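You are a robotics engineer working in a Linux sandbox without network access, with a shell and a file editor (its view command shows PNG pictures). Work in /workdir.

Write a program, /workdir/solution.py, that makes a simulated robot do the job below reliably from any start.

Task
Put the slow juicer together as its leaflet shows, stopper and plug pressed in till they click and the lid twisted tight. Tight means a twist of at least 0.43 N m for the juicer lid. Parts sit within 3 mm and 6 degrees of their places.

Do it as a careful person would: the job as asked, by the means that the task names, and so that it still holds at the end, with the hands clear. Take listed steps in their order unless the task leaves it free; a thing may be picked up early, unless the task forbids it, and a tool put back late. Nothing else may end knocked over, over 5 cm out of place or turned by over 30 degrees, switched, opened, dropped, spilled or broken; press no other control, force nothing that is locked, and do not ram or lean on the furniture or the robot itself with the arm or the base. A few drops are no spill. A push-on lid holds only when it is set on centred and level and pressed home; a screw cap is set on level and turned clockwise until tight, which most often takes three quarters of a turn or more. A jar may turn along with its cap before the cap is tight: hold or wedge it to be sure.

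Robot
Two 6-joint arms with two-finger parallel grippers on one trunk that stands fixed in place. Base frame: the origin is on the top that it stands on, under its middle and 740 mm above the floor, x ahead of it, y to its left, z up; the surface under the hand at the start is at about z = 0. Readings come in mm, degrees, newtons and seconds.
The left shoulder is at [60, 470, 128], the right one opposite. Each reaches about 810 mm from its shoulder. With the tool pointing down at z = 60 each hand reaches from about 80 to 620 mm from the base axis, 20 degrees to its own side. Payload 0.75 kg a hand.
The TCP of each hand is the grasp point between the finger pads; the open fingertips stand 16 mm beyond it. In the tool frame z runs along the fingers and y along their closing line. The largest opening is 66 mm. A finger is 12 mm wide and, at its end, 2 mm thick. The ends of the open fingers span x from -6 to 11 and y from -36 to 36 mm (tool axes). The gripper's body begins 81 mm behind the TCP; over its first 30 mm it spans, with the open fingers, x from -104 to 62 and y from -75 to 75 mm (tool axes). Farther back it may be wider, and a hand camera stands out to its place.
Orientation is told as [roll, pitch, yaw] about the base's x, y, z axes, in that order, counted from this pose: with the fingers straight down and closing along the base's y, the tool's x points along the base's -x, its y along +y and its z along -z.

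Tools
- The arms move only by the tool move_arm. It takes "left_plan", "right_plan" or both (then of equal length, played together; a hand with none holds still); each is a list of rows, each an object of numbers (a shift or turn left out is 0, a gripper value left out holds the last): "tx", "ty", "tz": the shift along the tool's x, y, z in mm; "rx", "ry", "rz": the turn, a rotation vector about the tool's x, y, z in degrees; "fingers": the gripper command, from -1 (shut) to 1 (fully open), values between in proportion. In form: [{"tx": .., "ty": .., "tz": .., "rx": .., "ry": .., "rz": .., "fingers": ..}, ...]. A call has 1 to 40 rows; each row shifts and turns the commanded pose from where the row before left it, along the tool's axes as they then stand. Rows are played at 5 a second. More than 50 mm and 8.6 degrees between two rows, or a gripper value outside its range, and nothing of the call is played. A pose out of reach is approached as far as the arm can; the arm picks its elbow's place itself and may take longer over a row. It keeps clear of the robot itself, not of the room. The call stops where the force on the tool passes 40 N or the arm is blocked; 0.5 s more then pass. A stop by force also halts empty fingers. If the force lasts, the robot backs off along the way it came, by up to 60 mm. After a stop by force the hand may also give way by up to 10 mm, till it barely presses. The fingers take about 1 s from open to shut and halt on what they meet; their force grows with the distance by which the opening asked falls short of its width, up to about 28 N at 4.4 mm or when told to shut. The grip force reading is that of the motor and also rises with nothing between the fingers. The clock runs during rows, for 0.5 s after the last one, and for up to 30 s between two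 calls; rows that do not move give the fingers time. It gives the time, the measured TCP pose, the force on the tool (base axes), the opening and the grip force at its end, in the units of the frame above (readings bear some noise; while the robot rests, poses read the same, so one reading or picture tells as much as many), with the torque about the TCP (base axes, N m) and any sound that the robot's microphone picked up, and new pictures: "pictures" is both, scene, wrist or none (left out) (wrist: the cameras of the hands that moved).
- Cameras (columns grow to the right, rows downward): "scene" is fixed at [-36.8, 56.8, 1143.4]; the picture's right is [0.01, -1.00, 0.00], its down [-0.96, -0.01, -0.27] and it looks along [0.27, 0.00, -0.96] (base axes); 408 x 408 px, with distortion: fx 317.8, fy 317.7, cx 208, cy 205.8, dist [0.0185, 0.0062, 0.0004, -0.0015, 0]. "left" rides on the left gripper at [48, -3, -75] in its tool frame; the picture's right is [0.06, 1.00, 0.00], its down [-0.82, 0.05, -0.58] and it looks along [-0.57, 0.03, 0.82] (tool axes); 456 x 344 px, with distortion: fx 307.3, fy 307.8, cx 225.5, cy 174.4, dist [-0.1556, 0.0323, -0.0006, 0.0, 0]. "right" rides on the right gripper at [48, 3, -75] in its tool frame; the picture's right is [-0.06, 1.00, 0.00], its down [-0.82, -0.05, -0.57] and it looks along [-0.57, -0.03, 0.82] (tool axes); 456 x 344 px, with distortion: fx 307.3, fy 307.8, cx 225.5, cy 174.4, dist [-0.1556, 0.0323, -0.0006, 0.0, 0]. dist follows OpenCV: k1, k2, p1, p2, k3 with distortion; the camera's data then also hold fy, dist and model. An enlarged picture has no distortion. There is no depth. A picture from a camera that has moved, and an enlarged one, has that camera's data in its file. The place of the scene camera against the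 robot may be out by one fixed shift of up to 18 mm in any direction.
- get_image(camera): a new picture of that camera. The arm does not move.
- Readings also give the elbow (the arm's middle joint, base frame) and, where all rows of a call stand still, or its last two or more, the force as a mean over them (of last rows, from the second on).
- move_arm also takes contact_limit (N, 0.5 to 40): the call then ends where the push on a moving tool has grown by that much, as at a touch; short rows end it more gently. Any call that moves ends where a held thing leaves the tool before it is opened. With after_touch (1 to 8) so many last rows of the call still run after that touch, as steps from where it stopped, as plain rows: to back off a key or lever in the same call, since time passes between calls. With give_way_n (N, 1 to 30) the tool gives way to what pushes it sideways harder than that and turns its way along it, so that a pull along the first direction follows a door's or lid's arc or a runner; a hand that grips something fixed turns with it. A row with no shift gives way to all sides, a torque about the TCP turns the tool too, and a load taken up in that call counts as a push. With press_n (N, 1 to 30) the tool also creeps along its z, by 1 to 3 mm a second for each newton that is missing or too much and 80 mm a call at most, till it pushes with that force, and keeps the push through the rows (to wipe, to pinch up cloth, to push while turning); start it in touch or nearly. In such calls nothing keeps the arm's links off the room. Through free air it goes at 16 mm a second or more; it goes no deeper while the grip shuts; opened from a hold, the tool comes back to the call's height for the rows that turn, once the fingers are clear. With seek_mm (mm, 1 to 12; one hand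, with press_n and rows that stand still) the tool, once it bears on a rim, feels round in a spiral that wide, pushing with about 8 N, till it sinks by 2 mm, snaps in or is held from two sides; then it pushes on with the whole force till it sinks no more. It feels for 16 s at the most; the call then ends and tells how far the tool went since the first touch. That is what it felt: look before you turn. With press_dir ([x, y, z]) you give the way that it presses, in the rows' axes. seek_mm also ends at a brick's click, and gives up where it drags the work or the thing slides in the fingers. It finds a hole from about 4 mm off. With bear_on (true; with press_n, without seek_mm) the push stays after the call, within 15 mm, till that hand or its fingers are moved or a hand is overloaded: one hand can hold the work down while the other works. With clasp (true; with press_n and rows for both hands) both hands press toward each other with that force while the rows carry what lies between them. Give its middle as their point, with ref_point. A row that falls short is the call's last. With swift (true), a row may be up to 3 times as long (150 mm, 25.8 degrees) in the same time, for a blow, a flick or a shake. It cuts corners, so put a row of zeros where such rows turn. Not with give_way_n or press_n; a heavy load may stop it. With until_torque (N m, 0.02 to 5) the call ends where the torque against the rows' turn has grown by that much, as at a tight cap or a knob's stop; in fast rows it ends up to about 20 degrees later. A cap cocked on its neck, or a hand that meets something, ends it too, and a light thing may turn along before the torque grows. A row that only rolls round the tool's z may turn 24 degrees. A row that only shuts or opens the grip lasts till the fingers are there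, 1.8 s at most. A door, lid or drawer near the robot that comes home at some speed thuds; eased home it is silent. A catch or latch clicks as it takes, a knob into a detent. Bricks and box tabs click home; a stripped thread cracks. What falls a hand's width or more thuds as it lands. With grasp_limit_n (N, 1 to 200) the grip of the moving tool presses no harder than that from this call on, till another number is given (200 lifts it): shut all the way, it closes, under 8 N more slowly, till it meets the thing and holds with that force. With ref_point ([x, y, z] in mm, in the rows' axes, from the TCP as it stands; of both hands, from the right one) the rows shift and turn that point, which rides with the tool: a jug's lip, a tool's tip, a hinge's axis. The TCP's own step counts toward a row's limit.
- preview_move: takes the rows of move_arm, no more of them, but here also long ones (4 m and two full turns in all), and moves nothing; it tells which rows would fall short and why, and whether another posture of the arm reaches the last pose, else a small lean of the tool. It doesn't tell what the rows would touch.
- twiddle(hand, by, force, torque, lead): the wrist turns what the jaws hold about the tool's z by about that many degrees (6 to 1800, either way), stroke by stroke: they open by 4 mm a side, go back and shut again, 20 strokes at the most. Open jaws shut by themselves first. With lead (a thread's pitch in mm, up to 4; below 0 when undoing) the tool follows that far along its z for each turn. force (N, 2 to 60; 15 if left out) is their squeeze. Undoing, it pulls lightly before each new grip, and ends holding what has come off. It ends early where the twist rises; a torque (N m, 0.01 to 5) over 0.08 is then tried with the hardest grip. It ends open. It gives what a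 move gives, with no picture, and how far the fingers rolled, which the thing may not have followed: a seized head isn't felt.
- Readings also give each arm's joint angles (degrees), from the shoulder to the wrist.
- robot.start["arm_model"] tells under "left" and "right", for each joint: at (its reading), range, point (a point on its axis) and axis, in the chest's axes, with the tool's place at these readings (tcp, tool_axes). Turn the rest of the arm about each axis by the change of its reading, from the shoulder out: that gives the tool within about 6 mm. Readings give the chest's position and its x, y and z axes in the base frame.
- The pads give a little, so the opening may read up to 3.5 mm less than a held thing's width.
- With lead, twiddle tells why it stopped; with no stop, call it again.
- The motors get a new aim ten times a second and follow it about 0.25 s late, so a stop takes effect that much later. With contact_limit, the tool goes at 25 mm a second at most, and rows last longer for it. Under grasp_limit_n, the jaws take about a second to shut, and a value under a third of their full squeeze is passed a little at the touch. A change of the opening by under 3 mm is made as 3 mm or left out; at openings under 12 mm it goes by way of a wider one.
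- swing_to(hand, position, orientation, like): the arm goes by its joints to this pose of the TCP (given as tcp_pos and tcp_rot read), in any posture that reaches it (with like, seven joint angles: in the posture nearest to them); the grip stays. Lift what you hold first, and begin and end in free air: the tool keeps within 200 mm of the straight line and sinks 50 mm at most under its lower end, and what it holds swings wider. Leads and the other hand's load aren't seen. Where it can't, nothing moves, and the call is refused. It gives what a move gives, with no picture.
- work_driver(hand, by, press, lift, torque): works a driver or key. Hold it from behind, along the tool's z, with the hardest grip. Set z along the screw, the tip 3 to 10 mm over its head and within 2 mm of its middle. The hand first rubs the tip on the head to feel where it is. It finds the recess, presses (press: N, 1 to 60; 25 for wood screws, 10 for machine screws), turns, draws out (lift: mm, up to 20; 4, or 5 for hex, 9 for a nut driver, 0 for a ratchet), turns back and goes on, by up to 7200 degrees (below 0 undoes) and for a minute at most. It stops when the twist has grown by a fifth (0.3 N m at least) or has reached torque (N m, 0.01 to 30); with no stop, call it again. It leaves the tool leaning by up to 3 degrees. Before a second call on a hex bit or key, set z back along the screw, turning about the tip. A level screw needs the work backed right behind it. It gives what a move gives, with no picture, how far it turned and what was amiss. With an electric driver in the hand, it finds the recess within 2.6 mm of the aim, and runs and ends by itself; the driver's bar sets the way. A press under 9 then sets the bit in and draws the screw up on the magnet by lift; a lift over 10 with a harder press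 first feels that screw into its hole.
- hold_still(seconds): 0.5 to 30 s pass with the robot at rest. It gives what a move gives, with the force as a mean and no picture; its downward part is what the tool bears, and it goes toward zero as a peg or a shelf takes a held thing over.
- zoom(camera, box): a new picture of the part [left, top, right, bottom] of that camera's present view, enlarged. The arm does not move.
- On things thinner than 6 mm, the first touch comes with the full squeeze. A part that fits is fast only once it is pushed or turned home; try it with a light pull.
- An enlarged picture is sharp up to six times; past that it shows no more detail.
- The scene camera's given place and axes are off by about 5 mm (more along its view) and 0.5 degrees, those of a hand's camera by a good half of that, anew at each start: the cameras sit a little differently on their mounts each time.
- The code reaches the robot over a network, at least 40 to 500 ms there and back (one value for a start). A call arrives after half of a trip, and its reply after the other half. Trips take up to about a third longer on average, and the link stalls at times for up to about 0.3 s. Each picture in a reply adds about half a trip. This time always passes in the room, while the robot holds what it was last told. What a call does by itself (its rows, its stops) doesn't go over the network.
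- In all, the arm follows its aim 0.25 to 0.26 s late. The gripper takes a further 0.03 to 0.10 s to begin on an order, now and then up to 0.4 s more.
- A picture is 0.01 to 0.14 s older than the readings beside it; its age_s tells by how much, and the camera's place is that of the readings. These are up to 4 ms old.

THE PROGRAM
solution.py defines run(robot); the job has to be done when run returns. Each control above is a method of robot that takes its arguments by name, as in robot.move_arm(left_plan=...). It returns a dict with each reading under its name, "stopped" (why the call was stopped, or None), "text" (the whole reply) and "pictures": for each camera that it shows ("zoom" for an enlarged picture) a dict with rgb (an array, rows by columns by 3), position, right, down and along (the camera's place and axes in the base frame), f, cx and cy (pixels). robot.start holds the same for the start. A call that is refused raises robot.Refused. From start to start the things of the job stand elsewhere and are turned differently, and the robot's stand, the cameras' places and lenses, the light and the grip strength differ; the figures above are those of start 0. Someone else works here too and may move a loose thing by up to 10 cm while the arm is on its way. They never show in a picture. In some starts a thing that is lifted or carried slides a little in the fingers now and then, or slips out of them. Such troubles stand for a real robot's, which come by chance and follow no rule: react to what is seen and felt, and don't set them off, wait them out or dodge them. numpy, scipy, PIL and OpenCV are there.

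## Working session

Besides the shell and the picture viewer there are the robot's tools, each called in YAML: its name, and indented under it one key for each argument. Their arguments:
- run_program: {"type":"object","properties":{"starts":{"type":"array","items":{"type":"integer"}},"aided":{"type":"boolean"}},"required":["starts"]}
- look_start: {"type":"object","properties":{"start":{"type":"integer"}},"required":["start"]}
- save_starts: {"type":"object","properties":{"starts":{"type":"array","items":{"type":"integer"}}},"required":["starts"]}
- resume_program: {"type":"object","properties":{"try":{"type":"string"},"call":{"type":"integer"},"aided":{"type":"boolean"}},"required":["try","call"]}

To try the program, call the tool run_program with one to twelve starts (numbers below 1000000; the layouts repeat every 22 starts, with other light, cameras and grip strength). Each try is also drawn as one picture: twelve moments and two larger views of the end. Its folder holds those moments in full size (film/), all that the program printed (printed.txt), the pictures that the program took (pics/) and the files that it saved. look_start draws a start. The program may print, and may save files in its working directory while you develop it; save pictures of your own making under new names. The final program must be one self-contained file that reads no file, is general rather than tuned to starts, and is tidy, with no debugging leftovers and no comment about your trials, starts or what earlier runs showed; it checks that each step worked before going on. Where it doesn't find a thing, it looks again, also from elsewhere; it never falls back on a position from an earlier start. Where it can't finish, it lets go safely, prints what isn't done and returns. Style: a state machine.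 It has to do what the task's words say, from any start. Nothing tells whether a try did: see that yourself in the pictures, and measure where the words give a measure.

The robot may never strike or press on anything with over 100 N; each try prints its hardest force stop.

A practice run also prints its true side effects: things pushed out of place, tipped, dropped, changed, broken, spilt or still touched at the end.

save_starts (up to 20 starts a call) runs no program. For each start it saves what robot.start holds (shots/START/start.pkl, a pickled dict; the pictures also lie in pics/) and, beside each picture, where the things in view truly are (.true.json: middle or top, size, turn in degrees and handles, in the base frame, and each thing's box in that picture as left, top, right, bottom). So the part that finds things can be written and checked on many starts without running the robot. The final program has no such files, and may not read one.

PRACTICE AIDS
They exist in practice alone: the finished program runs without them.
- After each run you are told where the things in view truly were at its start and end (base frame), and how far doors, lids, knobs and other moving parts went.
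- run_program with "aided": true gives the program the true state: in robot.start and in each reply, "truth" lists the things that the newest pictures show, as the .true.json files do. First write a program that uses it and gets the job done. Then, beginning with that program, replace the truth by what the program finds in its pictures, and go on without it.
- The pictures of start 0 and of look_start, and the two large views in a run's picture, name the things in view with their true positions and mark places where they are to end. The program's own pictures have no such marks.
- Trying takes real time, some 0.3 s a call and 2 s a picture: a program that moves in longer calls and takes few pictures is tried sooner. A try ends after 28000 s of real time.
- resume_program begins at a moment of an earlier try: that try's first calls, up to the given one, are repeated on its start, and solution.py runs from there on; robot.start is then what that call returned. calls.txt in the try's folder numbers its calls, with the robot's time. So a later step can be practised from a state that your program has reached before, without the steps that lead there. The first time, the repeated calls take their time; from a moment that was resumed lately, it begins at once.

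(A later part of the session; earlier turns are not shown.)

run_program:
  starts: [51,52,53,54,55,66,67,68,70,71,72,73]
  aided: true

```text
start 51: the program did not end by itself; ended at 251 s after 71 calls; force stops 0; side effects: none; picture: runs/049_start51/film.png
truly, at the start (base frame, mm): juicer base middle [348.0, -46.0, 69.0], turned -87.0 degrees; juice cup middle [297.0, -338.0, 35.0], turned -91.0 degrees; pulp cup middle [313.0, -457.0, 35.0], turned -117.0 degrees; foam sieve middle [108.0, -203.0, 12.0], turned 71.0 degrees; juicer drum middle [515.0, 170.0, 25.0], turned -87.0 degrees; shaft seal middle [128.0, 64.0, 5.0], turned -92.0 degrees; wiper cage middle [478.0, -370.0, 28.0], turned -91.0 degrees; juice strainer middle [521.0, -48.0, 33.0], turned 21.0 degrees; juicer auger middle [618.0, -402.0, 35.0], turned 68.0 degrees; feed hopper middle [515.0, -206.0, 18.0], turned -76.0 degrees; food pusher middle [203.0, 36.0, 40.0], turned 2.0 degrees; drip stopper middle [231.0, -187.0, 11.0], turned -174.0 degrees; pulp plug middle [226.0, 107.0, 11.0], turned -62.0 degrees; juicer lid middle [343.0, 314.0, 46.0], turned 128.0 degrees; juicer leaflet middle [688.0, -57.0, 133.0], turned -90.0 degrees
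truly, at the end (base frame, mm): juicer base middle [348.0, -46.0, 69.0], turned -87.0 degrees; juice cup middle [297.0, -338.0, 35.0], turned -91.0 degrees; pulp cup middle [313.0, -457.0, 35.0], turned -117.0 degrees; foam sieve middle [108.0, -203.0, 12.0], turned 71.0 degrees; juicer drum middle [515.0, 170.0, 25.0], turned -87.0 degrees; shaft seal middle [128.0, 64.0, 5.0], turned -92.0 degrees; wiper cage middle [478.0, -370.0, 28.0], turned -91.0 degrees; juice strainer middle [521.0, -48.0, 33.0], turned 21.0 degrees; juicer auger middle [618.0, -402.0, 35.0], turned 68.0 degrees; feed hopper middle [515.0, -206.0, 18.0], turned -76.0 degrees; food pusher middle [203.0, 36.0, 40.0], turned 2.0 degrees; drip stopper middle [231.0, -187.0, 11.0], turned -174.0 degrees; pulp plug middle [226.0, 107.0, 11.0], turned -62.0 degrees; juicer lid middle [343.0, 314.0, 46.0], turned 128.0 degrees; feeder cover middle [200.0, -715.0, 15.0], turned -90.0 degrees; locking bone middle [285.0, 565.0, 11.0], turned -90.0 degrees

start 52: the program ran to its end; ended at 2811 s after 1184 calls; force stops 0; side effects: none; picture: runs/049_start52/film.png
truly, at the start (base frame, mm): juicer base middle [320.0, -70.0, 69.0], turned -90.0 degrees; juice cup middle [228.0, -385.0, 35.0], turned 12.0 degrees; pulp cup middle [264.0, -513.0, 35.0], turned 75.0 degrees; foam sieve middle [161.0, -211.0, 12.0], turned -107.0 degrees; juicer drum middle [475.0, 190.0, 25.0], turned -90.0 degrees; shaft seal middle [156.0, -124.0, 5.0], turned -175.0 degrees; wiper cage middle [354.0, -339.0, 28.0], turned -94.0 degrees; juice strainer middle [571.0, -400.0, 33.0], turned -117.0 degrees; juicer auger middle [404.0, -457.0, 35.0], turned 69.0 degrees; feed hopper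 middle [467.0, -40.0, 18.0], turned -77.0 degrees; food pusher middle [183.0, 13.0, 40.0], turned 69.0 degrees; drip stopper middle [212.0, -76.0, 11.0], turned 16.0 degrees; pulp plug middle [127.0, -343.0, 11.0], turned -26.0 degrees; juicer lid middle [136.0, 165.0, 46.0], turned -91.0 degrees; puzzle slider middle [325.0, 480.0, 14.0], turned -90.0 degrees; locking bone middle [235.0, 480.0, 11.0], turned -90.0 degrees
truly, at the end (base frame, mm): juicer base middle [320.0, -70.0, 69.0], turned -90.0 degrees; juice cup middle [320.0, 62.0, 47.0], turned -128.0 degrees; pulp cup middle [321.0, -201.0, 47.0], turned 132.0 degrees; foam sieve middle [320.0, 62.0, 80.0], turned -75.0 degrees; juicer drum middle [320.0, -70.0, 130.0], turned -91.0 degrees; feed hopper middle [320.0, -70.0, 243.0], turned -91.0 degrees; food pusher middle [320.0, -70.0, 234.0], turned -79.0 degrees; drip stopper middle [322.0, 8.0, 130.0], turned -79.0 degrees; pulp plug middle [318.0, -149.0, 130.0], turned 9.0 degrees; juicer lid middle [320.0, -70.0, 191.0], turned 70.0 degrees; feeder leaflet middle [429.0, -950.0, 133.0], turned -90.0 degrees; feeder cover middle [150.0, -715.0, 15.0], turned -90.0 degrees; nectar basin middle [150.0, -950.0, 34.0], turned -90.0 degrees; feeder flower middle [120.0, -1100.0, 5.0], turned -56.0 degrees
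carry: made-up slip
carry: made-up slip
release: the left arm falls short
carry: made-up slip
carry: made-up slip
carry: made-up slip
carry: the right arm stopped in row 14 (right hand): the held thing left the tool; the commanded pose is now the measured one
carry: made-up slip
carry: the right arm stopped in row 11 (right hand): the held thing left the tool; the commanded pose is now the measured one
carry: made-up slip

start 53: the program ran to its end; ended at 5697 s after 2103 calls; force stops 7, the hardest at 40 N; side effects: none; picture: runs/049_start53/film.png
truly, at the start (base frame, mm): juicer base middle [361.0, -65.0, 69.0], turned -90.0 degrees; juice cup middle [268.0, -417.0, 35.0], turned -94.0 degrees; pulp cup middle [516.0, -340.0, 35.0], turned -160.0 degrees; foam sieve middle [217.0, -182.0, 12.0], turned 110.0 degrees; juicer drum middle [521.0, 203.0, 25.0], turned -90.0 degrees; shaft seal middle [228.0, -43.0, 5.0], turned -127.0 degrees; wiper cage middle [490.0, -500.0, 28.0], turned -118.0 degrees; juice strainer middle [649.0, -371.0, 33.0], turned 163.0 degrees; juicer auger middle [290.0, -328.0, 35.0], turned -88.0 degrees; feed hopper middle [514.0, -227.0, 18.0], turned -92.0 degrees; food pusher middle [307.0, 162.0, 40.0], turned -153.0 degrees; drip stopper middle [155.0, 61.0, 11.0], turned -20.0 degrees; pulp plug middle [245.0, 94.0, 11.0], turned 129.0 degrees; juicer lid middle [357.0, 317.0, 46.0], turned 116.0 degrees; puzzle slider middle [375.0, 480.0, 14.0], turned -90.0 degrees; puzzle slider middle [375.0, 565.0, 14.0], turned -90.0 degrees
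truly, at the end (base frame, mm): juicer base middle [361.0, -65.0, 69.0], turned -89.0 degrees; juice cup middle [358.0, 68.0, 47.0], turned -66.0 degrees; pulp cup middle [363.0, -197.0, 47.0], turned -130.0 degrees; foam sieve middle [358.0, 67.0, 80.0], turned 166.0 degrees; juicer drum middle [361.0, -66.0, 130.0], turned -91.0 degrees; juicer auger middle [535.0, -106.0, 26.0], turned -60.0 degrees; feed hopper middle [361.0, -65.0, 243.0], turned 169.0 degrees; food pusher middle [361.0, -66.0, 234.0], turned -167.0 degrees; drip stopper middle [362.0, 12.0, 130.0], turned -5.0 degrees; pulp plug middle [363.0, -144.0, 137.0], turned -79.0 degrees; juicer lid middle [361.0, -66.0, 191.0], turned -67.0 degrees; puzzle board middle [360.0, 810.0, 33.0], turned -90.0 degrees; feeder cover middle [200.0, -715.0, 15.0], turned -90.0 degrees; nectar basin middle [200.0, -950.0, 34.0], turned -90.0 degrees; feeder leaflet middle [479.0, -950.0, 133.0], turned -90.0 degrees; locking bone middle [285.0, 565.0, 11.0], turned -90.0 degrees
carry: made-up slip
carry: made-up slip
verify: the plug is 3.8 mm beside and -1.6 mm above its place, tilted by 2 degrees
click: the plug doesn't click
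lower: the plug stays 6 mm above its place
click: the plug doesn't click
click: the plug doesn't click
click: the plug doesn't click
click: the plug doesn't click
click: the plug doesn't click
click: the plug doesn't click
approach: the plug is not where it was
approach: the plug is not where it was
carry: made-up slip
carry: made-up slip
inspect: the auger is not where it seemed to be
choose: no arm can take the auger
choose: no arm can take the auger
choose: no arm can take the auger
choose: no arm can take the auger
choose: no arm can take the auger
choose: no arm can take the auger
choose: no arm can take the auger
choose: no arm can take the auger
choose: no arm can take the auger
choose: no arm can take the auger
carry: made-up slip
choose: no arm can take the lid
approach: the lid is not where it was
grasp: the fingers meet something above the lid
approach: the lid is not where it was
approach: the lid is not where it was
approach: the lid is not where it was
approach: the lid is not where it was
approach: the hopper is not where it was
carry: made-up slip
approach: the hopper is not where it was

start 54: the program ran to its end; ended at 2120 s after 912 calls; force stops 0; side effects: none; picture: runs/049_start54/film.png
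truly, at the start (base frame, mm): juicer base middle [320.0, -70.0, 69.0], turned -90.0 degrees; juice cup middle [262.0, -336.0, 35.0], turned -96.0 degrees; pulp cup middle [296.0, -445.0, 35.0], turned -127.0 degrees; foam sieve middle [184.0, -242.0, 12.0], turned -86.0 degrees; juicer drum middle [469.0, 189.0, 25.0], turned -90.0 degrees; shaft seal middle [98.0, -147.0, 5.0], turned 30.0 degrees; wiper cage middle [70.0, -268.0, 28.0], turned 88.0 degrees; juice strainer middle [417.0, -321.0, 33.0], turned 172.0 degrees; juicer auger middle [457.0, -475.0, 35.0], turned -162.0 degrees; feed hopper middle [466.0, -193.0, 18.0], turned -95.0 degrees; food pusher middle [122.0, -26.0, 40.0], turned -135.0 degrees; drip stopper middle [215.0, 110.0, 11.0], turned 7.0 degrees; pulp plug middle [176.0, -121.0, 11.0], turned 43.0 degrees; juicer lid middle [241.0, 258.0, 46.0], turned -98.0 degrees; puzzle slider middle [325.0, 480.0, 14.0], turned -90.0 degrees; locking bone middle [235.0, 480.0, 11.0], turned -90.0 degrees
truly, at the end (base frame, mm): juicer base middle [320.0, -70.0, 69.0], turned -90.0 degrees; juice cup middle [318.0, 61.0, 47.0], turned -37.0 degrees; pulp cup middle [320.0, -201.0, 47.0], turned -83.0 degrees; foam sieve middle [318.0, 61.0, 80.0], turned -29.0 degrees; juicer drum middle [320.0, -70.0, 130.0], turned -91.0 degrees; feed hopper middle [320.0, -70.0, 243.0], turned -64.0 degrees; food pusher middle [320.0, -71.0, 234.0], turned -135.0 degrees; drip stopper middle [322.0, 8.0, 130.0], turned 164.0 degrees; pulp plug middle [318.0, -149.0, 130.0], turned 72.0 degrees; juicer lid middle [320.0, -70.0, 191.0], turned 93.0 degrees; puzzle board middle [310.0, 810.0, 33.0], turned -90.0 degrees; feeder leaflet middle [429.0,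 -950.0, 133.0], turned -90.0 degrees; feeder cover middle [150.0, -715.0, 15.0], turned -90.0 degrees; nectar basin middle [150.0, -950.0, 34.0], turned -90.0 degrees; locking bone middle [235.0, 565.0, 11.0], turned -90.0 degrees; wheel knob middle [465.0, 660.0, 11.0], turned -90.0 degrees
carry: made-up slip
verify: the seal is 1.0 mm beside and 1.7 mm above its place, tilted by 5 degrees
carry: made-up slip
carry: made-up slip
carry: made-up slip

start 55: the program did not end by itself; ended at 376 s after 122 calls; force stops 0; side effects: none; picture: runs/049_start55/film.png
truly, at the start (base frame, mm): juicer base middle [316.0, -68.0, 69.0], turned -88.0 degrees; juice cup middle [201.0, -364.0, 35.0], turned -13.0 degrees; pulp cup middle [205.0, -494.0, 35.0], turned -75.0 degrees; foam sieve middle [139.0, -177.0, 12.0], turned 162.0 degrees; juicer drum middle [475.0, 190.0, 25.0], turned -90.0 degrees; shaft seal middle [146.0, -57.0, 5.0], turned -68.0 degrees; wiper cage middle [386.0, -331.0, 28.0], turned -106.0 degrees; juice strainer middle [650.0, -369.0, 33.0], turned 115.0 degrees; juicer auger middle [389.0, -454.0, 35.0], turned 111.0 degrees; feed hopper middle [475.0, -200.0, 18.0], turned -90.0 degrees; food pusher middle [142.0, 31.0, 40.0], turned 45.0 degrees; drip stopper middle [471.0, -40.0, 11.0], turned -68.0 degrees; pulp plug middle [284.0, -353.0, 11.0], turned -167.0 degrees; juicer lid middle [149.0, 243.0, 46.0], turned 113.0 degrees; puzzle slider middle [325.0, 480.0, 14.0], turned -90.0 degrees; locking bone middle [235.0, 480.0, 11.0], turned -90.0 degrees
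truly, at the end (base frame, mm): juicer base middle [316.0, -68.0, 69.0], turned -88.0 degrees; juice cup middle [201.0, -364.0, 35.0], turned -13.0 degrees; pulp cup middle [178.0, -579.0, 33.0], turned -4.0 degrees; foam sieve middle [139.0, -177.0, 12.0], turned 162.0 degrees; juicer drum middle [475.0, 190.0, 25.0], turned -90.0 degrees; shaft seal middle [146.0, -57.0, 5.0], turned -68.0 degrees; wiper cage middle [386.0, -331.0, 28.0], turned -106.0 degrees; juice strainer middle [650.0, -369.0, 33.0], turned 115.0 degrees; juicer auger middle [389.0, -454.0, 35.0], turned 111.0 degrees; feed hopper middle [475.0, -200.0, 18.0], turned -90.0 degrees; food pusher middle [142.0, 31.0, 40.0], turned 45.0 degrees; drip stopper middle [471.0, -40.0, 11.0], turned -68.0 degrees; pulp plug middle [284.0, -353.0, 11.0], turned -167.0 degrees; juicer lid middle [149.0, 243.0, 46.0], turned 113.0 degrees; puzzle board middle [310.0, 810.0, 33.0], turned -90.0 degrees; hiding cup middle [465.0, 840.0, 21.0], turned -90.0 degrees
carry: made-up slip
choose: no arm can take the pulp cup

start 66: the program did not end by itself; ended at 1470 s after 557 calls; force stops 0; side effects: none; picture: runs/049_start66/film.png
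truly, at the start (base frame, mm): juicer base middle [320.0, -70.0, 69.0], turned -90.0 degrees; juice cup middle [202.0, -329.0, 35.0], turned 66.0 degrees; pulp cup middle [373.0, -517.0, 35.0], turned -116.0 degrees; foam sieve middle [182.0, 53.0, 12.0], turned 157.0 degrees; juicer drum middle [475.0, 190.0, 25.0], turned -90.0 degrees; shaft seal middle [165.0, -175.0, 5.0], turned 178.0 degrees; wiper cage middle [381.0, -342.0, 28.0], turned -76.0 degrees; juice strainer middle [469.0, -19.0, 33.0], turned -74.0 degrees; juicer auger middle [530.0, -404.0, 35.0], turned 69.0 degrees; feed hopper middle [469.0, -199.0, 18.0], turned -90.0 degrees; food pusher middle [142.0, -114.0, 40.0], turned 36.0 degrees; drip stopper middle [136.0, 168.0, 11.0], turned 76.0 degrees; pulp plug middle [163.0, -227.0, 11.0], turned 69.0 degrees; juicer lid middle [327.0, 261.0, 46.0], turned -6.0 degrees; puzzle slider middle [325.0, 480.0, 14.0], turned -90.0 degrees; puzzle wheel middle [445.0, 535.0, 11.0], turned -90.0 degrees
truly, at the end (base frame, mm): juicer base middle [320.0, -70.0, 69.0], turned -90.0 degrees; juice cup middle [320.0, 62.0, 47.0], turned 121.0 degrees; pulp cup middle [320.0, -203.0, 47.0], turned -57.0 degrees; foam sieve middle [319.0, 61.0, 80.0], turned -174.0 degrees; juicer drum middle [319.0, -70.0, 130.0], turned -90.0 degrees; wiper cage middle [320.0, -70.0, 138.0], turned -30.0 degrees; juice strainer middle [320.0, -70.0, 143.0], turned -43.0 degrees; juicer auger middle [320.0, -70.0, 154.0], turned 148.0 degrees; feed hopper middle [469.0, -199.0, 18.0], turned -90.0 degrees; food pusher middle [142.0, -114.0, 40.0], turned 36.0 degrees; drip stopper middle [319.0, 8.0, 130.0], turned 61.0 degrees; pulp plug middle [319.0, -149.0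, 130.0], turned 81.0 degrees; juicer lid middle [485.0, 131.0, 45.0], turned -134.0 degrees; puzzle board middle [310.0, 810.0, 33.0], turned -90.0 degrees; feeder leaflet middle [429.0, -950.0, 133.0], turned -90.0 degrees; feeder cover middle [150.0, -715.0, 15.0], turned -90.0 degrees
carry: made-up slip
approach: the lid is not where it was

start 67: the program ran to its end; ended at 4369 s after 1143 calls; force stops 0; side effects: none; picture: runs/049_start67/film.png
truly, at the start (base frame, mm): juicer base middle [320.0, -70.0, 69.0], turned -90.0 degrees; juice cup middle [257.0, -351.0, 35.0], turned -74.0 degrees; pulp cup middle [257.0, -463.0, 35.0], turned 127.0 degrees; foam sieve middle [186.0, -211.0, 12.0], turned -83.0 degrees; juicer drum middle [475.0, 190.0, 25.0], turned -90.0 degrees; shaft seal middle [49.0, 126.0, 5.0], turned -8.0 degrees; wiper cage middle [423.0, -332.0, 28.0], turned -77.0 degrees; juice strainer middle [585.0, -383.0, 33.0], turned 179.0 degrees; juicer auger middle [529.0, -491.0, 35.0], turned 78.0 degrees; feed hopper middle [465.0, -131.0, 18.0], turned -85.0 degrees; food pusher middle [172.0, 96.0, 40.0], turned -153.0 degrees; drip stopper middle [192.0, -138.0, 11.0], turned -83.0 degrees; pulp plug middle [80.0, -243.0, 11.0], turned 125.0 degrees; juicer lid middle [275.0, 244.0, 46.0], turned -86.0 degrees; puzzle slider middle [325.0, 480.0, 14.0], turned -90.0 degrees; puzzle wheel middle [445.0, 535.0, 11.0], turned -90.0 degrees
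truly, at the end (base frame, mm): juicer base middle [320.0, -70.0, 69.0], turned -90.0 degrees; juice cup middle [319.0, 60.0, 47.0], turned -15.0 degrees; pulp cup middle [321.0, -202.0, 47.0], turned 175.0 degrees; foam sieve middle [319.0, 59.0, 80.0], turned -58.0 degrees; juicer drum middle [319.0, -70.0, 130.0], turned -90.0 degrees; wiper cage middle [320.0, -70.0, 138.0], turned -54.0 degrees; juice strainer middle [320.0, -70.0, 143.0], turned -135.0 degrees; juicer auger middle [320.0, -70.0, 154.0], turned -157.0 degrees; feed hopper middle [465.0, -131.0, 18.0], turned -85.0 degrees; food pusher middle [172.0, 96.0, 40.0], turned -153.0 degrees; drip stopper middle [319.0, 8.0, 130.0], turned 22.0 degrees; pulp plug middle [320.0, -149.0, 130.0], turned -108.0 degrees; juicer lid middle [324.0, 151.0, 78.0], turned -85.0 degrees; juicer leaflet middle [634.0, -70.0, 133.0], turned -90.0 degrees; feeder leaflet middle [429.0, -950.0, 133.0], turned -90.0 degrees; feeder cover middle [150.0, -715.0, 15.0], turned -90.0 degrees
verify: the juice cup is 1.8 mm beside and -1.6 mm above its place, tilted by 2 degrees
approach: the drum is not where it was
carry: made-up slip
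carry: made-up slip
verify: the seal is 0.7 mm beside and 2.1 mm above its place, tilted by 5 degrees
carry: made-up slip
carry: made-up slip
inspect: the lid is not where it seemed to be
inspect: the lid is not where it seemed to be
inspect: the lid is not where it seemed to be
inspect: the lid is not where it seemed to be
inspect: the lid is not where it seemed to be
choose: no arm can take the lid
inspect: the lid is not where it seemed to be
inspect: the lid is not where it seemed to be
inspect: the lid is not where it seemed to be
inspect: the lid is not where it seemed to be
inspect: the lid is not where it seemed to be
Not done: the hopper is not in its place.
Not done: the pusher is not in its place.

start 68: the program ran to its end; ended at 3423 s after 1401 calls; force stops 0; side effects: none; picture: runs/049_start68/film.png
truly, at the start (base frame, mm): juicer base middle [370.0, -70.0, 69.0], turned -90.0 degrees; juice cup middle [185.0, -383.0, 35.0], turned 1.0 degrees; pulp cup middle [291.0, -330.0, 35.0], turned 14.0 degrees; foam sieve middle [221.0, -174.0, 12.0], turned -157.0 degrees; juicer drum middle [525.0, 190.0, 25.0], turned -90.0 degrees; shaft seal middle [518.0, -45.0, 5.0], turned -54.0 degrees; wiper cage middle [457.0, -325.0, 28.0], turned -94.0 degrees; juice strainer middle [636.0, -415.0, 33.0], turned 118.0 degrees; juicer auger middle [493.0, -447.0, 35.0], turned -176.0 degrees; feed hopper middle [525.0, -200.0, 18.0], turned -90.0 degrees; food pusher middle [104.0, 69.0, 40.0], turned -53.0 degrees; drip stopper middle [498.0, -106.0, 11.0], turned 148.0 degrees; pulp plug middle [237.0, -11.0, 11.0], turned -87.0 degrees; juicer lid middle [346.0, 214.0, 46.0], turned 169.0 degrees; feeder cover middle [200.0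, -715.0, 15.0], turned -90.0 degrees; juicer leaflet middle [684.0, -70.0, 133.0], turned -90.0 degrees
truly, at the end (base frame, mm): juicer base middle [370.0, -70.0, 69.0], turned -90.0 degrees; juice cup middle [368.0, 61.0, 47.0], turned 91.0 degrees; pulp cup middle [371.0, -202.0, 47.0], turned 28.0 degrees; foam sieve middle [369.0, 60.0, 80.0], turned -134.0 degrees; juicer drum middle [370.0, -70.0, 130.0], turned -91.0 degrees; feed hopper middle [370.0, -70.0, 243.0], turned -70.0 degrees; food pusher middle [369.0, -70.0, 234.0], turned -113.0 degrees; drip stopper middle [372.0, 8.0, 130.0], turned 99.0 degrees; pulp plug middle [58.0, -1.0, 14.0], turned -88.0 degrees; juicer lid middle [370.0, -70.0, 191.0], turned -39.0 degrees; feeder cover middle [200.0, -715.0, 15.0], turned -90.0 degrees; nectar basin middle [200.0, -950.0, 34.0], turned -90.0 degrees; feeder leaflet middle [479.0, -950.0, 133.0], turned -90.0 degrees
carry: the right arm stopped in row 3 (right hand): the held thing left the tool; the commanded pose is now the measured one
lower: the stopper stays 7 mm above its place
lower: the stopper stays 9 mm above its place
put_aside: the stopper has to be taken anew
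carry: made-up slip
inspect: the plug is not where it seemed to be
inspect: the plug is not where it seemed to be
inspect: the plug is not where it seemed to be
search: the plug is nowhere to be seen
inspect: the plug is not where it seemed to be
inspect: the plug is not where it seemed to be
grasp: the right arm falls short
grasp: the right arm falls short
grasp: the right arm falls short
grasp: the right arm falls short
grasp: the right arm falls short
grasp: the left arm falls short
carry: made-up slip
carry: the left arm stopped in row 5 (left hand): the held thing left the tool; the commanded pose is now the measured one
carry: made-up slip

start 70: the program ran to its end; ended at 2560 s after 1055 calls; force stops 1, the hardest at 40 N; side effects: none; picture: runs/049_start70/film.png
truly, at the start (base frame, mm): juicer base middle [289.0, -67.0, 69.0], turned -87.0 degrees; juice cup middle [140.0, -271.0, 35.0], turned -119.0 degrees; pulp cup middle [340.0, -497.0, 35.0], turned 97.0 degrees; foam sieve middle [119.0, -164.0, 12.0], turned 83.0 degrees; juicer drum middle [454.0, 179.0, 25.0], turned -89.0 degrees; shaft seal middle [163.0, -9.0, 5.0], turned 30.0 degrees; wiper cage middle [320.0, -349.0, 28.0], turned -144.0 degrees; juice strainer middle [613.0, -373.0, 33.0], turned -140.0 degrees; juicer auger middle [475.0, -465.0, 35.0], turned -180.0 degrees; feed hopper middle [471.0, -191.0, 18.0], turned -91.0 degrees; food pusher middle [107.0, 53.0, 40.0], turned -22.0 degrees; drip stopper middle [409.0, -12.0, 11.0], turned 149.0 degrees; pulp plug middle [487.0, 20.0, 11.0], turned 94.0 degrees; juicer lid middle [191.0, 239.0, 46.0], turned -87.0 degrees; juicer leaflet middle [634.0, -70.0, 133.0], turned -90.0 degrees
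truly, at the end (base frame, mm): juicer base middle [289.0, -67.0, 69.0], turned -87.0 degrees; juice cup middle [281.0, 63.0, 47.0], turned -100.0 degrees; pulp cup middle [295.0, -199.0, 47.0], turned 160.0 degrees; foam sieve middle [281.0, 65.0, 80.0], turned 75.0 degrees; juicer drum middle [289.0, -67.0, 130.0], turned -89.0 degrees; feed hopper middle [288.0, -67.0, 243.0], turned -30.0 degrees; food pusher middle [288.0, -67.0, 234.0], turned -93.0 degrees; drip stopper middle [287.0, 11.0, 130.0], turned 174.0 degrees; pulp plug middle [291.0, -146.0, 130.0], turned 141.0 degrees; juicer lid middle [289.0, -67.0, 191.0], turned 70.0 degrees; puzzle board middle [310.0, 810.0, 33.0], turned -90.0 degrees; feeder leaflet middle [429.0, -950.0, 133.0], turned -90.0 degrees; feeder cover middle [150.0, -715.0, 15.0], turned -90.0 degrees; nectar basin middle [150.0, -950.0, 34.0], turned -90.0 degrees; hiding cup middle [465.0, 840.0, 21.0], turned -90.0 degrees; locking bone middle [235.0, 565.0, 11.0], turned -90.0 degrees
click: the stopper doesn't click
carry: made-up slip
carry: made-up slip
carry: made-up slip
carry: made-up slip
carry: made-up slip
approach: the hopper is not where it was

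start 71: the program ran to its end; ended at 1906 s after 839 calls; force stops 0; side effects: sj lid is still touched; picture: runs/049_start71/film.png
truly, at the start (base frame, mm): juicer base middle [285.0, -52.0, 69.0], turned -93.0 degrees; juice cup middle [261.0, -330.0, 35.0], turned -107.0 degrees; pulp cup middle [242.0, -459.0, 35.0], turned 1.0 degrees; foam sieve middle [75.0, -294.0, 12.0], turned 123.0 degrees; juicer drum middle [460.0, 116.0, 25.0], turned -84.0 degrees; shaft seal middle [445.0, -127.0, 5.0], turned -67.0 degrees; wiper cage middle [387.0, -355.0, 28.0], turned -90.0 degrees; juice strainer middle [525.0, -365.0, 33.0], turned 171.0 degrees; juicer auger middle [353.0, -486.0, 35.0], turned 125.0 degrees; feed hopper middle [455.0, -229.0, 18.0], turned -95.0 degrees; food pusher middle [104.0, 128.0, 40.0], turned -88.0 degrees; drip stopper middle [120.0, -31.0, 11.0], turned 37.0 degrees; pulp plug middle [83.0, -102.0, 11.0], turned -142.0 degrees; juicer lid middle [235.0, 268.0, 46.0], turned -169.0 degrees; puzzle slider middle [325.0, 480.0, 14.0], turned -90.0 degrees; puzzle wheel middle [445.0, 535.0, 11.0], turned -90.0 degrees
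truly, at the end (base frame, mm): juicer base middle [285.0, -52.0, 69.0], turned -93.0 degrees; juice cup middle [291.0, 79.0, 47.0], turned -36.0 degrees; pulp cup middle [279.0, -184.0, 47.0], turned 58.0 degrees; foam sieve middle [291.0, 80.0, 80.0], turned 160.0 degrees; juicer drum middle [285.0, -51.0, 130.0], turned -92.0 degrees; wiper cage middle [284.0, -52.0, 138.0], turned -38.0 degrees; juice strainer middle [285.0, -51.0, 143.0], turned -147.0 degrees; juicer auger middle [284.0, -52.0, 154.0], turned 153.0 degrees; feed hopper middle [455.0, -229.0, 18.0], turned -95.0 degrees; food pusher middle [104.0, 128.0, 40.0], turned -88.0 degrees; drip stopper middle [287.0, 27.0, 130.0], turned 97.0 degrees; pulp plug middle [282.0, -130.0, 130.0], turned -146.0 degrees; juicer lid middle [493.0, 60.0, 45.0], turned -1.0 degrees; juicer leaflet middle [637.0, -72.0, 133.0], turned -91.0 degrees; feeder leaflet middle [429.0, -950.0, 133.0], turned -90.0 degrees; feeder cover middle [150.0, -715.0, 15.0], turned -90.0 degrees
carry: made-up slip
carry: made-up slip
choose: no arm can take the lid
grasp: the fingers meet something above the lid
grasp: the lid is not where it was
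grasp: the fingers meet something above the lid
grasp: the lid is not where it was
grasp: the fingers meet something above the lid
grasp: the fingers meet something above the lid
grasp: the fingers meet something above the lid
grasp: the fingers meet something above the lid
grasp: the fingers meet something above the lid
grasp: the fingers meet something above the lid
Not done: the hopper is not in its place.
Not done: the pusher is not in its place.

start 72: the program did not end by itself; ended at 241 s after 79 calls; force stops 0; side effects: none; picture: runs/049_start72/film.png
truly, at the start (base frame, mm): juicer base middle [308.0, -78.0, 69.0], turned -95.0 degrees; juice cup middle [243.0, -341.0, 35.0], turned -164.0 degrees; pulp cup middle [266.0, -469.0, 35.0], turned -45.0 degrees; foam sieve middle [73.0, -282.0, 12.0], turned 161.0 degrees; juicer drum middle [452.0, 251.0, 25.0], turned -89.0 degrees; shaft seal middle [168.0, 23.0, 5.0], turned 114.0 degrees; wiper cage middle [380.0, -338.0, 28.0], turned -90.0 degrees; juice strainer middle [582.0, -395.0, 33.0], turned 74.0 degrees; juicer auger middle [457.0, -447.0, 35.0], turned 132.0 degrees; feed hopper middle [463.0, -217.0, 18.0], turned -88.0 degrees; food pusher middle [461.0, -81.0, 40.0], turned -88.0 degrees; drip stopper middle [115.0, -6.0, 11.0], turned 151.0 degrees; pulp plug middle [77.0, -107.0, 11.0], turned 120.0 degrees; juicer lid middle [231.0, 205.0, 46.0], turned 80.0 degrees; puzzle slider middle [325.0, 480.0, 14.0], turned -90.0 degrees; puzzle wheel middle [445.0, 535.0, 11.0], turned -90.0 degrees
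truly, at the end (base frame, mm): juicer base middle [308.0, -78.0, 69.0], turned -95.0 degrees; juice cup middle [243.0, -341.0, 35.0], turned -164.0 degrees; pulp cup middle [266.0, -469.0, 35.0], turned -45.0 degrees; foam sieve middle [73.0, -282.0, 12.0], turned 161.0 degrees; juicer drum middle [452.0, 251.0, 25.0], turned -89.0 degrees; shaft seal middle [168.0, 23.0, 5.0], turned 114.0 degrees; wiper cage middle [380.0, -338.0, 28.0], turned -90.0 degrees; juice strainer middle [582.0, -395.0, 33.0], turned 74.0 degrees; juicer auger middle [457.0, -447.0, 35.0], turned 132.0 degrees; feed hopper middle [463.0, -217.0, 18.0], turned -88.0 degrees; food pusher middle [461.0, -81.0, 40.0], turned -88.0 degrees; drip stopper middle [115.0, -6.0, 11.0], turned 151.0 degrees; pulp plug middle [77.0, -107.0, 11.0], turned 120.0 degrees; juicer lid middle [231.0, 205.0, 46.0], turned 80.0 degrees; feeder leaflet middle [429.0, -950.0, 133.0], turned -90.0 degrees; feeder cover middle [150.0, -715.0, 15.0], turned -90.0 degrees

start 73: the program ran to its end; ended at 2121 s after 926 calls; force stops 0; side effects: none; picture: runs/049_start73/film.png
truly, at the start (base frame, mm): juicer base middle [348.0, -46.0, 69.0], turned -87.0 degrees; juice cup middle [297.0, -338.0, 35.0], turned -91.0 degrees; pulp cup middle [314.0, -457.0, 35.0], turned -117.0 degrees; foam sieve middle [108.0, -203.0, 12.0], turned 71.0 degrees; juicer drum middle [515.0, 170.0, 25.0], turned -87.0 degrees; shaft seal middle [128.0, 64.0, 5.0], turned -92.0 degrees; wiper cage middle [478.0, -370.0, 28.0], turned -91.0 degrees; juice strainer middle [521.0, -48.0, 33.0], turned 21.0 degrees; juicer auger middle [618.0, -402.0, 35.0], turned 68.0 degrees; feed hopper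 middle [515.0, -205.0, 18.0], turned -76.0 degrees; food pusher middle [203.0, 36.0, 40.0], turned 2.0 degrees; drip stopper middle [231.0, -187.0, 11.0], turned -174.0 degrees; pulp plug middle [226.0, 107.0, 11.0], turned -62.0 degrees; juicer lid middle [343.0, 314.0, 46.0], turned 128.0 degrees; juicer leaflet middle [688.0, -57.0, 133.0], turned -90.0 degrees
truly, at the end (base frame, mm): 
verify: the juice cup is 2.3 mm beside and -1.0 mm above its place, tilted by 0 degrees
carry: made-up slip
carry: made-up slip
carry: made-up slip
carry: made-up slip
```

```bash
cd /workdir; free -m; cat /sys/fs/cgroup/memory.max /sys/fs/cgroup/memory.peak /sys/fs/cgroup/memory.events 2>/dev/null; df -h /workdir | tail -1; for s in 51 55 66 72; do echo "== $s"; tail -3 runs/049_start$s/printed.txt | cut -c1-300; tail -2 runs/049_start$s/log.txt | cut -c1-200; tail -2 runs/049_start$s/calls.txt | cut -c1-200; ls -l --time-style=full-iso runs/049_start$s/log.txt | awk '{print $7}'; done; ps aux --sort=-rss | head -5 | cut -c1-200
```

```text
               total        used        free      shared  buff/cache   available
Mem:            3984         322        3724          13         122        3662
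Swap:              0           0           0
/dev/vda        252G   13G   69G  16% /
== 51
  look pulp cup  sup 0.88 seen 0.68 col 0.43 [-1.0 0.7 -0.4] at [309.7 -456.3] z-0.4 tilt 0.2 T[313.0 -457.0] z0 tilt 0 yaw -117
  look pulp cup  sup 0.88 seen 0.62 col 0.38 [-0.1 -0.1 -0.4] at [309.6 -456.4] z-0.8 tilt 0.2 T[313.0 -457.0] z0 tilt 0 yaw -117
70 250.5 s move_arm
71 250.7 s get_image
05:26:04.639300257
== 55
carry: made-up slip
choose: no arm can take the pulp cup
  sight True 4s pulp cup:0.32/0.00
  sight True 4s pulp cup:0.41/0.00
121 375.4 s zoom
122 375.9 s zoom
05:28:54.063306449
== 66
carry: made-up slip
approach: the lid is not where it was
  sight True 7s lid:0.42/0.00
  sight True 16s lid:0.42/0.00
556 1468.6 s zoom
557 1469.7 s zoom
05:59:14.003372966
== 72
 > survey call 70 t 222 real 338
  sight True 9s pusher:0.42/0.00
78 232.8 s zoom
79 240.5 s get_image
05:23:45.139295158
USER       PID %CPU %MEM    VSZ   RSS TTY      STAT START   TIME COMMAND
root         1  0.4  0.3  67372 14992 ?        S<Ll Dec29   8:02 /process_api --firecracker-init --addr 0.0.0.0:2024 --max-ws-buffer-size 32768 --block-local-connections --log-vsock-port 5002 --contro
agent    26426  0.0  0.1   7112  4240 ?        R    09:07   0:00 ps aux --sort=-rss
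agent    26428  0.0  0.0   7696  3320 ?        S    09:07   0:00 cut -c1-200
```

```bash
cd /workdir && python tmp/b13.py runs/049_* | grep -v "^END" | cut -c1-520
```

```text
## runs/049_start51

## runs/049_start52

juice cup h264: i3(0.65 188 -271 z-19 t87/87) Rr60
drum h132: i3(0.72 471 195 z0 t0/0) !release left arm falls short
plug h133: i2(0.72 128 -346 z0 t0/0)
cage h171: i3(0.70 363 -346 z0 t0/0)
strainer h255: i3(0.60 547 -487 z-28 t77/78) Rr50 !carry right arm : held thing left tool i3(0.66 556 -405 z0 t0/0)
auger h183: i3(0.53 490 -347 z-20 t77/77) Rr90 Rr40 !carry right arm : held thing left tool i3(0.52 443 -262 z-20 t77/77) Rr50
pusher h269: i3(0.47 -15 90 z-14 t84/83) Rl40
## runs/049_start53

sieve h149: i3(1.01 207 -171 z0 t0/0)
plug h147: i3(0.65 244 93 z29 t1/6 e44) !verify plug is 3.8 mm beside and -1.6 mm above its place, ti i3(0.55 363 -144 z126 t174/6) !click plug doesn't click !lower plug stays 6 mm above its place !click plug doesn't click !click plug doesn't click !click plug doesn't click !click plug doesn't click !click plug doesn't click !click plug doesn't click !approach plug is not where it was S i3(0.37 362 -144 z117 t114/13) !approach plug is not where it was GAVE UP plug
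cage h204: i3(0.77 512 -327 z0 t0/0)
auger h296: S i3(0.33 535 -106 z-10 t77/130 e130) !inspect auger is not where it seemed to be S i2(0.59 535 -106 z-10 t77/78) !choose no arm can take auger i3(0.60 535 -106 z-10 t77/77) !choose no arm can take auger i3(0.62 535 -106 z-10 t77/77) !choose no arm can take auger i3(0.55 535 -106 z-10 t77/77) !choose no arm can take auger i3(0.61 535 -106 z-10 t77/77) !choose no arm can take auger i3(0.63 535 -106 z-10 t77/77) !choose no arm can take auger i3(0.55 535 -106 z-10 t77/77) !choose no arm can take auger i3(0
lid h345: S i3(0.38 528 38 z0 t180/128 e179) !choose no arm can take lid i3(0.38 528 38 z0 t180/178) Rl135 !approach lid is not where it was i3(0.44 527 64 z-52 t127/127) Rl150 !grasp fingers meet something above lid Rl150 !approach lid is not where it was i3(0.44 468 83 z-51 t127/127) Rl135 !approach lid is not where it was i3(0.48 552 156 z-40 t126/126) Rl135 !approach lid is not where it was S i3(0.48 557 172 z-46 t126/125) Rl105 !approach lid is not where it was i3(0.69 636 306 z0 t0/0) !approach hopper is not 
hopper h108: i3(0.89 521 -434 z0 t179/180) Rr135 Rr40 !approach hopper is not where it was i3(1.01 369 -396 z0 t0/0)
## runs/049_start54

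stopper h108: i3(0.43 137 2 z-3 t90/90) Rl99 Rl105 Rl40 !verify seal is 1 mm beside and 1.7 mm above its place, tilte
cage h157: i3(0.74 49 -279 z0 t0/0)
auger h235: i3(0.73 461 -285 z0 t0/0)
pusher h167: i3(0.54 172 -199 z-14 t84/83) Rr60
## runs/049_start55

pulp cup h169: i2(0.78 178 -579 z-12 t87/88) !choose no arm can take pulp cup
## runs/049_start66

lid h320: i3(0.43 512 90 z-8 t173/174) Rl150 !approach lid is not where it was
## runs/049_start67
 !verify juice cup is 1.8 mm beside and -1.6 mm above its plac !approach drum is not where it was i3(0.71 507 276 z0 t0/0)
stopper h192: i3(0.62 193 -138 z0 t0/0)
plug h124: i3(0.55 119 -206 z-2 t90/89) Rr75 Rr40 !verify seal is 0.7 mm beside and 2.1 mm above its place, til
cage h186: i3(0.74 414 -290 z0 t0/0)
lid h273: i3(0.36 324 151 z-5 t52/127 e44) !inspect lid is not where it seemed to be S i3(0.32 324 151 z-5 t52/127 e44) !inspect lid is not where it seemed to be S i3(0.31 324 151 z-5 t52/126 e45) !inspect lid is not where it seemed to be S i3(0.17 324 151 z-5 t52/121 e883) !inspect lid is not where it seemed to be S i3(0.32 324 151 z-5 t52/128 e44) !inspect lid is not where it seemed to be S i3(0.38 324 151 z-5 t52/91 e263) !choose no arm can take lid i3(0.24 324 151 z-5 t52/93 e23) !inspect lid is not where it se
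## runs/049_start68
 !carry right arm : held thing left tool i3(0.99 200 -169 z0 t0/0) !lower stopper stays 7 mm above its place !lower stopper stays 9 mm above its place !put_aside stopper has to be taken anew i3(0.78 507 -98 z0 t0/0)
plug h228: S i3(0.23 58 -1 z-3 t90/4 e344) !inspect plug is not where it seemed to be S i2(0.17 58 -1 z-3 t90/68 e398) !inspect plug is not where it seemed to be S i2(0.21 58 -1 z-3 t90/67 e401) !inspect plug is not where it seemed to be S !search plug is nowhere to be seen S i3(0.26 58 -1 z-3 t90/6 e343) !inspect plug is not where it seemed to be S i3(0.07 58 -1 z-3 t90/100 e218) !inspect plug is not where it seemed to be i3(0.45 58 -1 z-3 t90/90) Rr64 !grasp right arm falls short Rr57 !grasp right arm falls short
auger h193: i3(0.71 511 -349 z0 t0/0) !carry left arm : held thing left tool i3(0.64 349 210 z0 t0/0)
hopper h115: i2(1.05 512 -197 z0 t0/0)
## runs/049_start70
 !click stopper doesn't click
cage h262: i3(0.62 414 -260 z-16 t96/96) Rr50
strainer h265: i3(0.47 701 -477 z0 t180/180) Rr120 Rr40
auger h143: i3(0.51 444 -490 z-20 t77/77) Rr50
lid h262: i3(0.59 219 150 z-2 t6/6)
hopper h202: i3(0.86 499 -306 z0 t180/180) Rr120 Rr40 !approach hopper is not where it was i3(1.01 348 -398 z0 t0/0)
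## runs/049_start71

cage h169: i3(0.73 383 -329 z0 t0/0)
lid h303: S i3(0.40 466 67 z-34 t127/167 e223) !choose no arm can take lid i3(0.47 466 67 z-34 t127/126) Rl105 !grasp fingers meet something above lid i3(0.48 489 68 z-52 t127/126) Rl105 !grasp lid is not where it was i3(0.46 489 68 z-52 t127/126) Rl105 !grasp fingers meet something above lid Rl105 !grasp lid is not where it was i3(0.47 490 66 z-53 t126/126) Rl105 !grasp fingers meet something above lid Rl105 !grasp fingers meet something above lid Rl105 !grasp fingers meet something above lid Rl105 !grasp fingers 
## runs/049_start72

## runs/049_start73
 !verify juice cup is 2.3 mm beside and -1 mm above its place,
drum h191: i3(0.71 485 84 z0 t0/0)
auger h226: i3(0.53 563 -321 z-11 t77/77) Rr40
hopper h377: i3(0.99 504 -257 z0 t0/0)
pusher h479: i3(0.50 83 256 z-13 t84/83) Rl40
```

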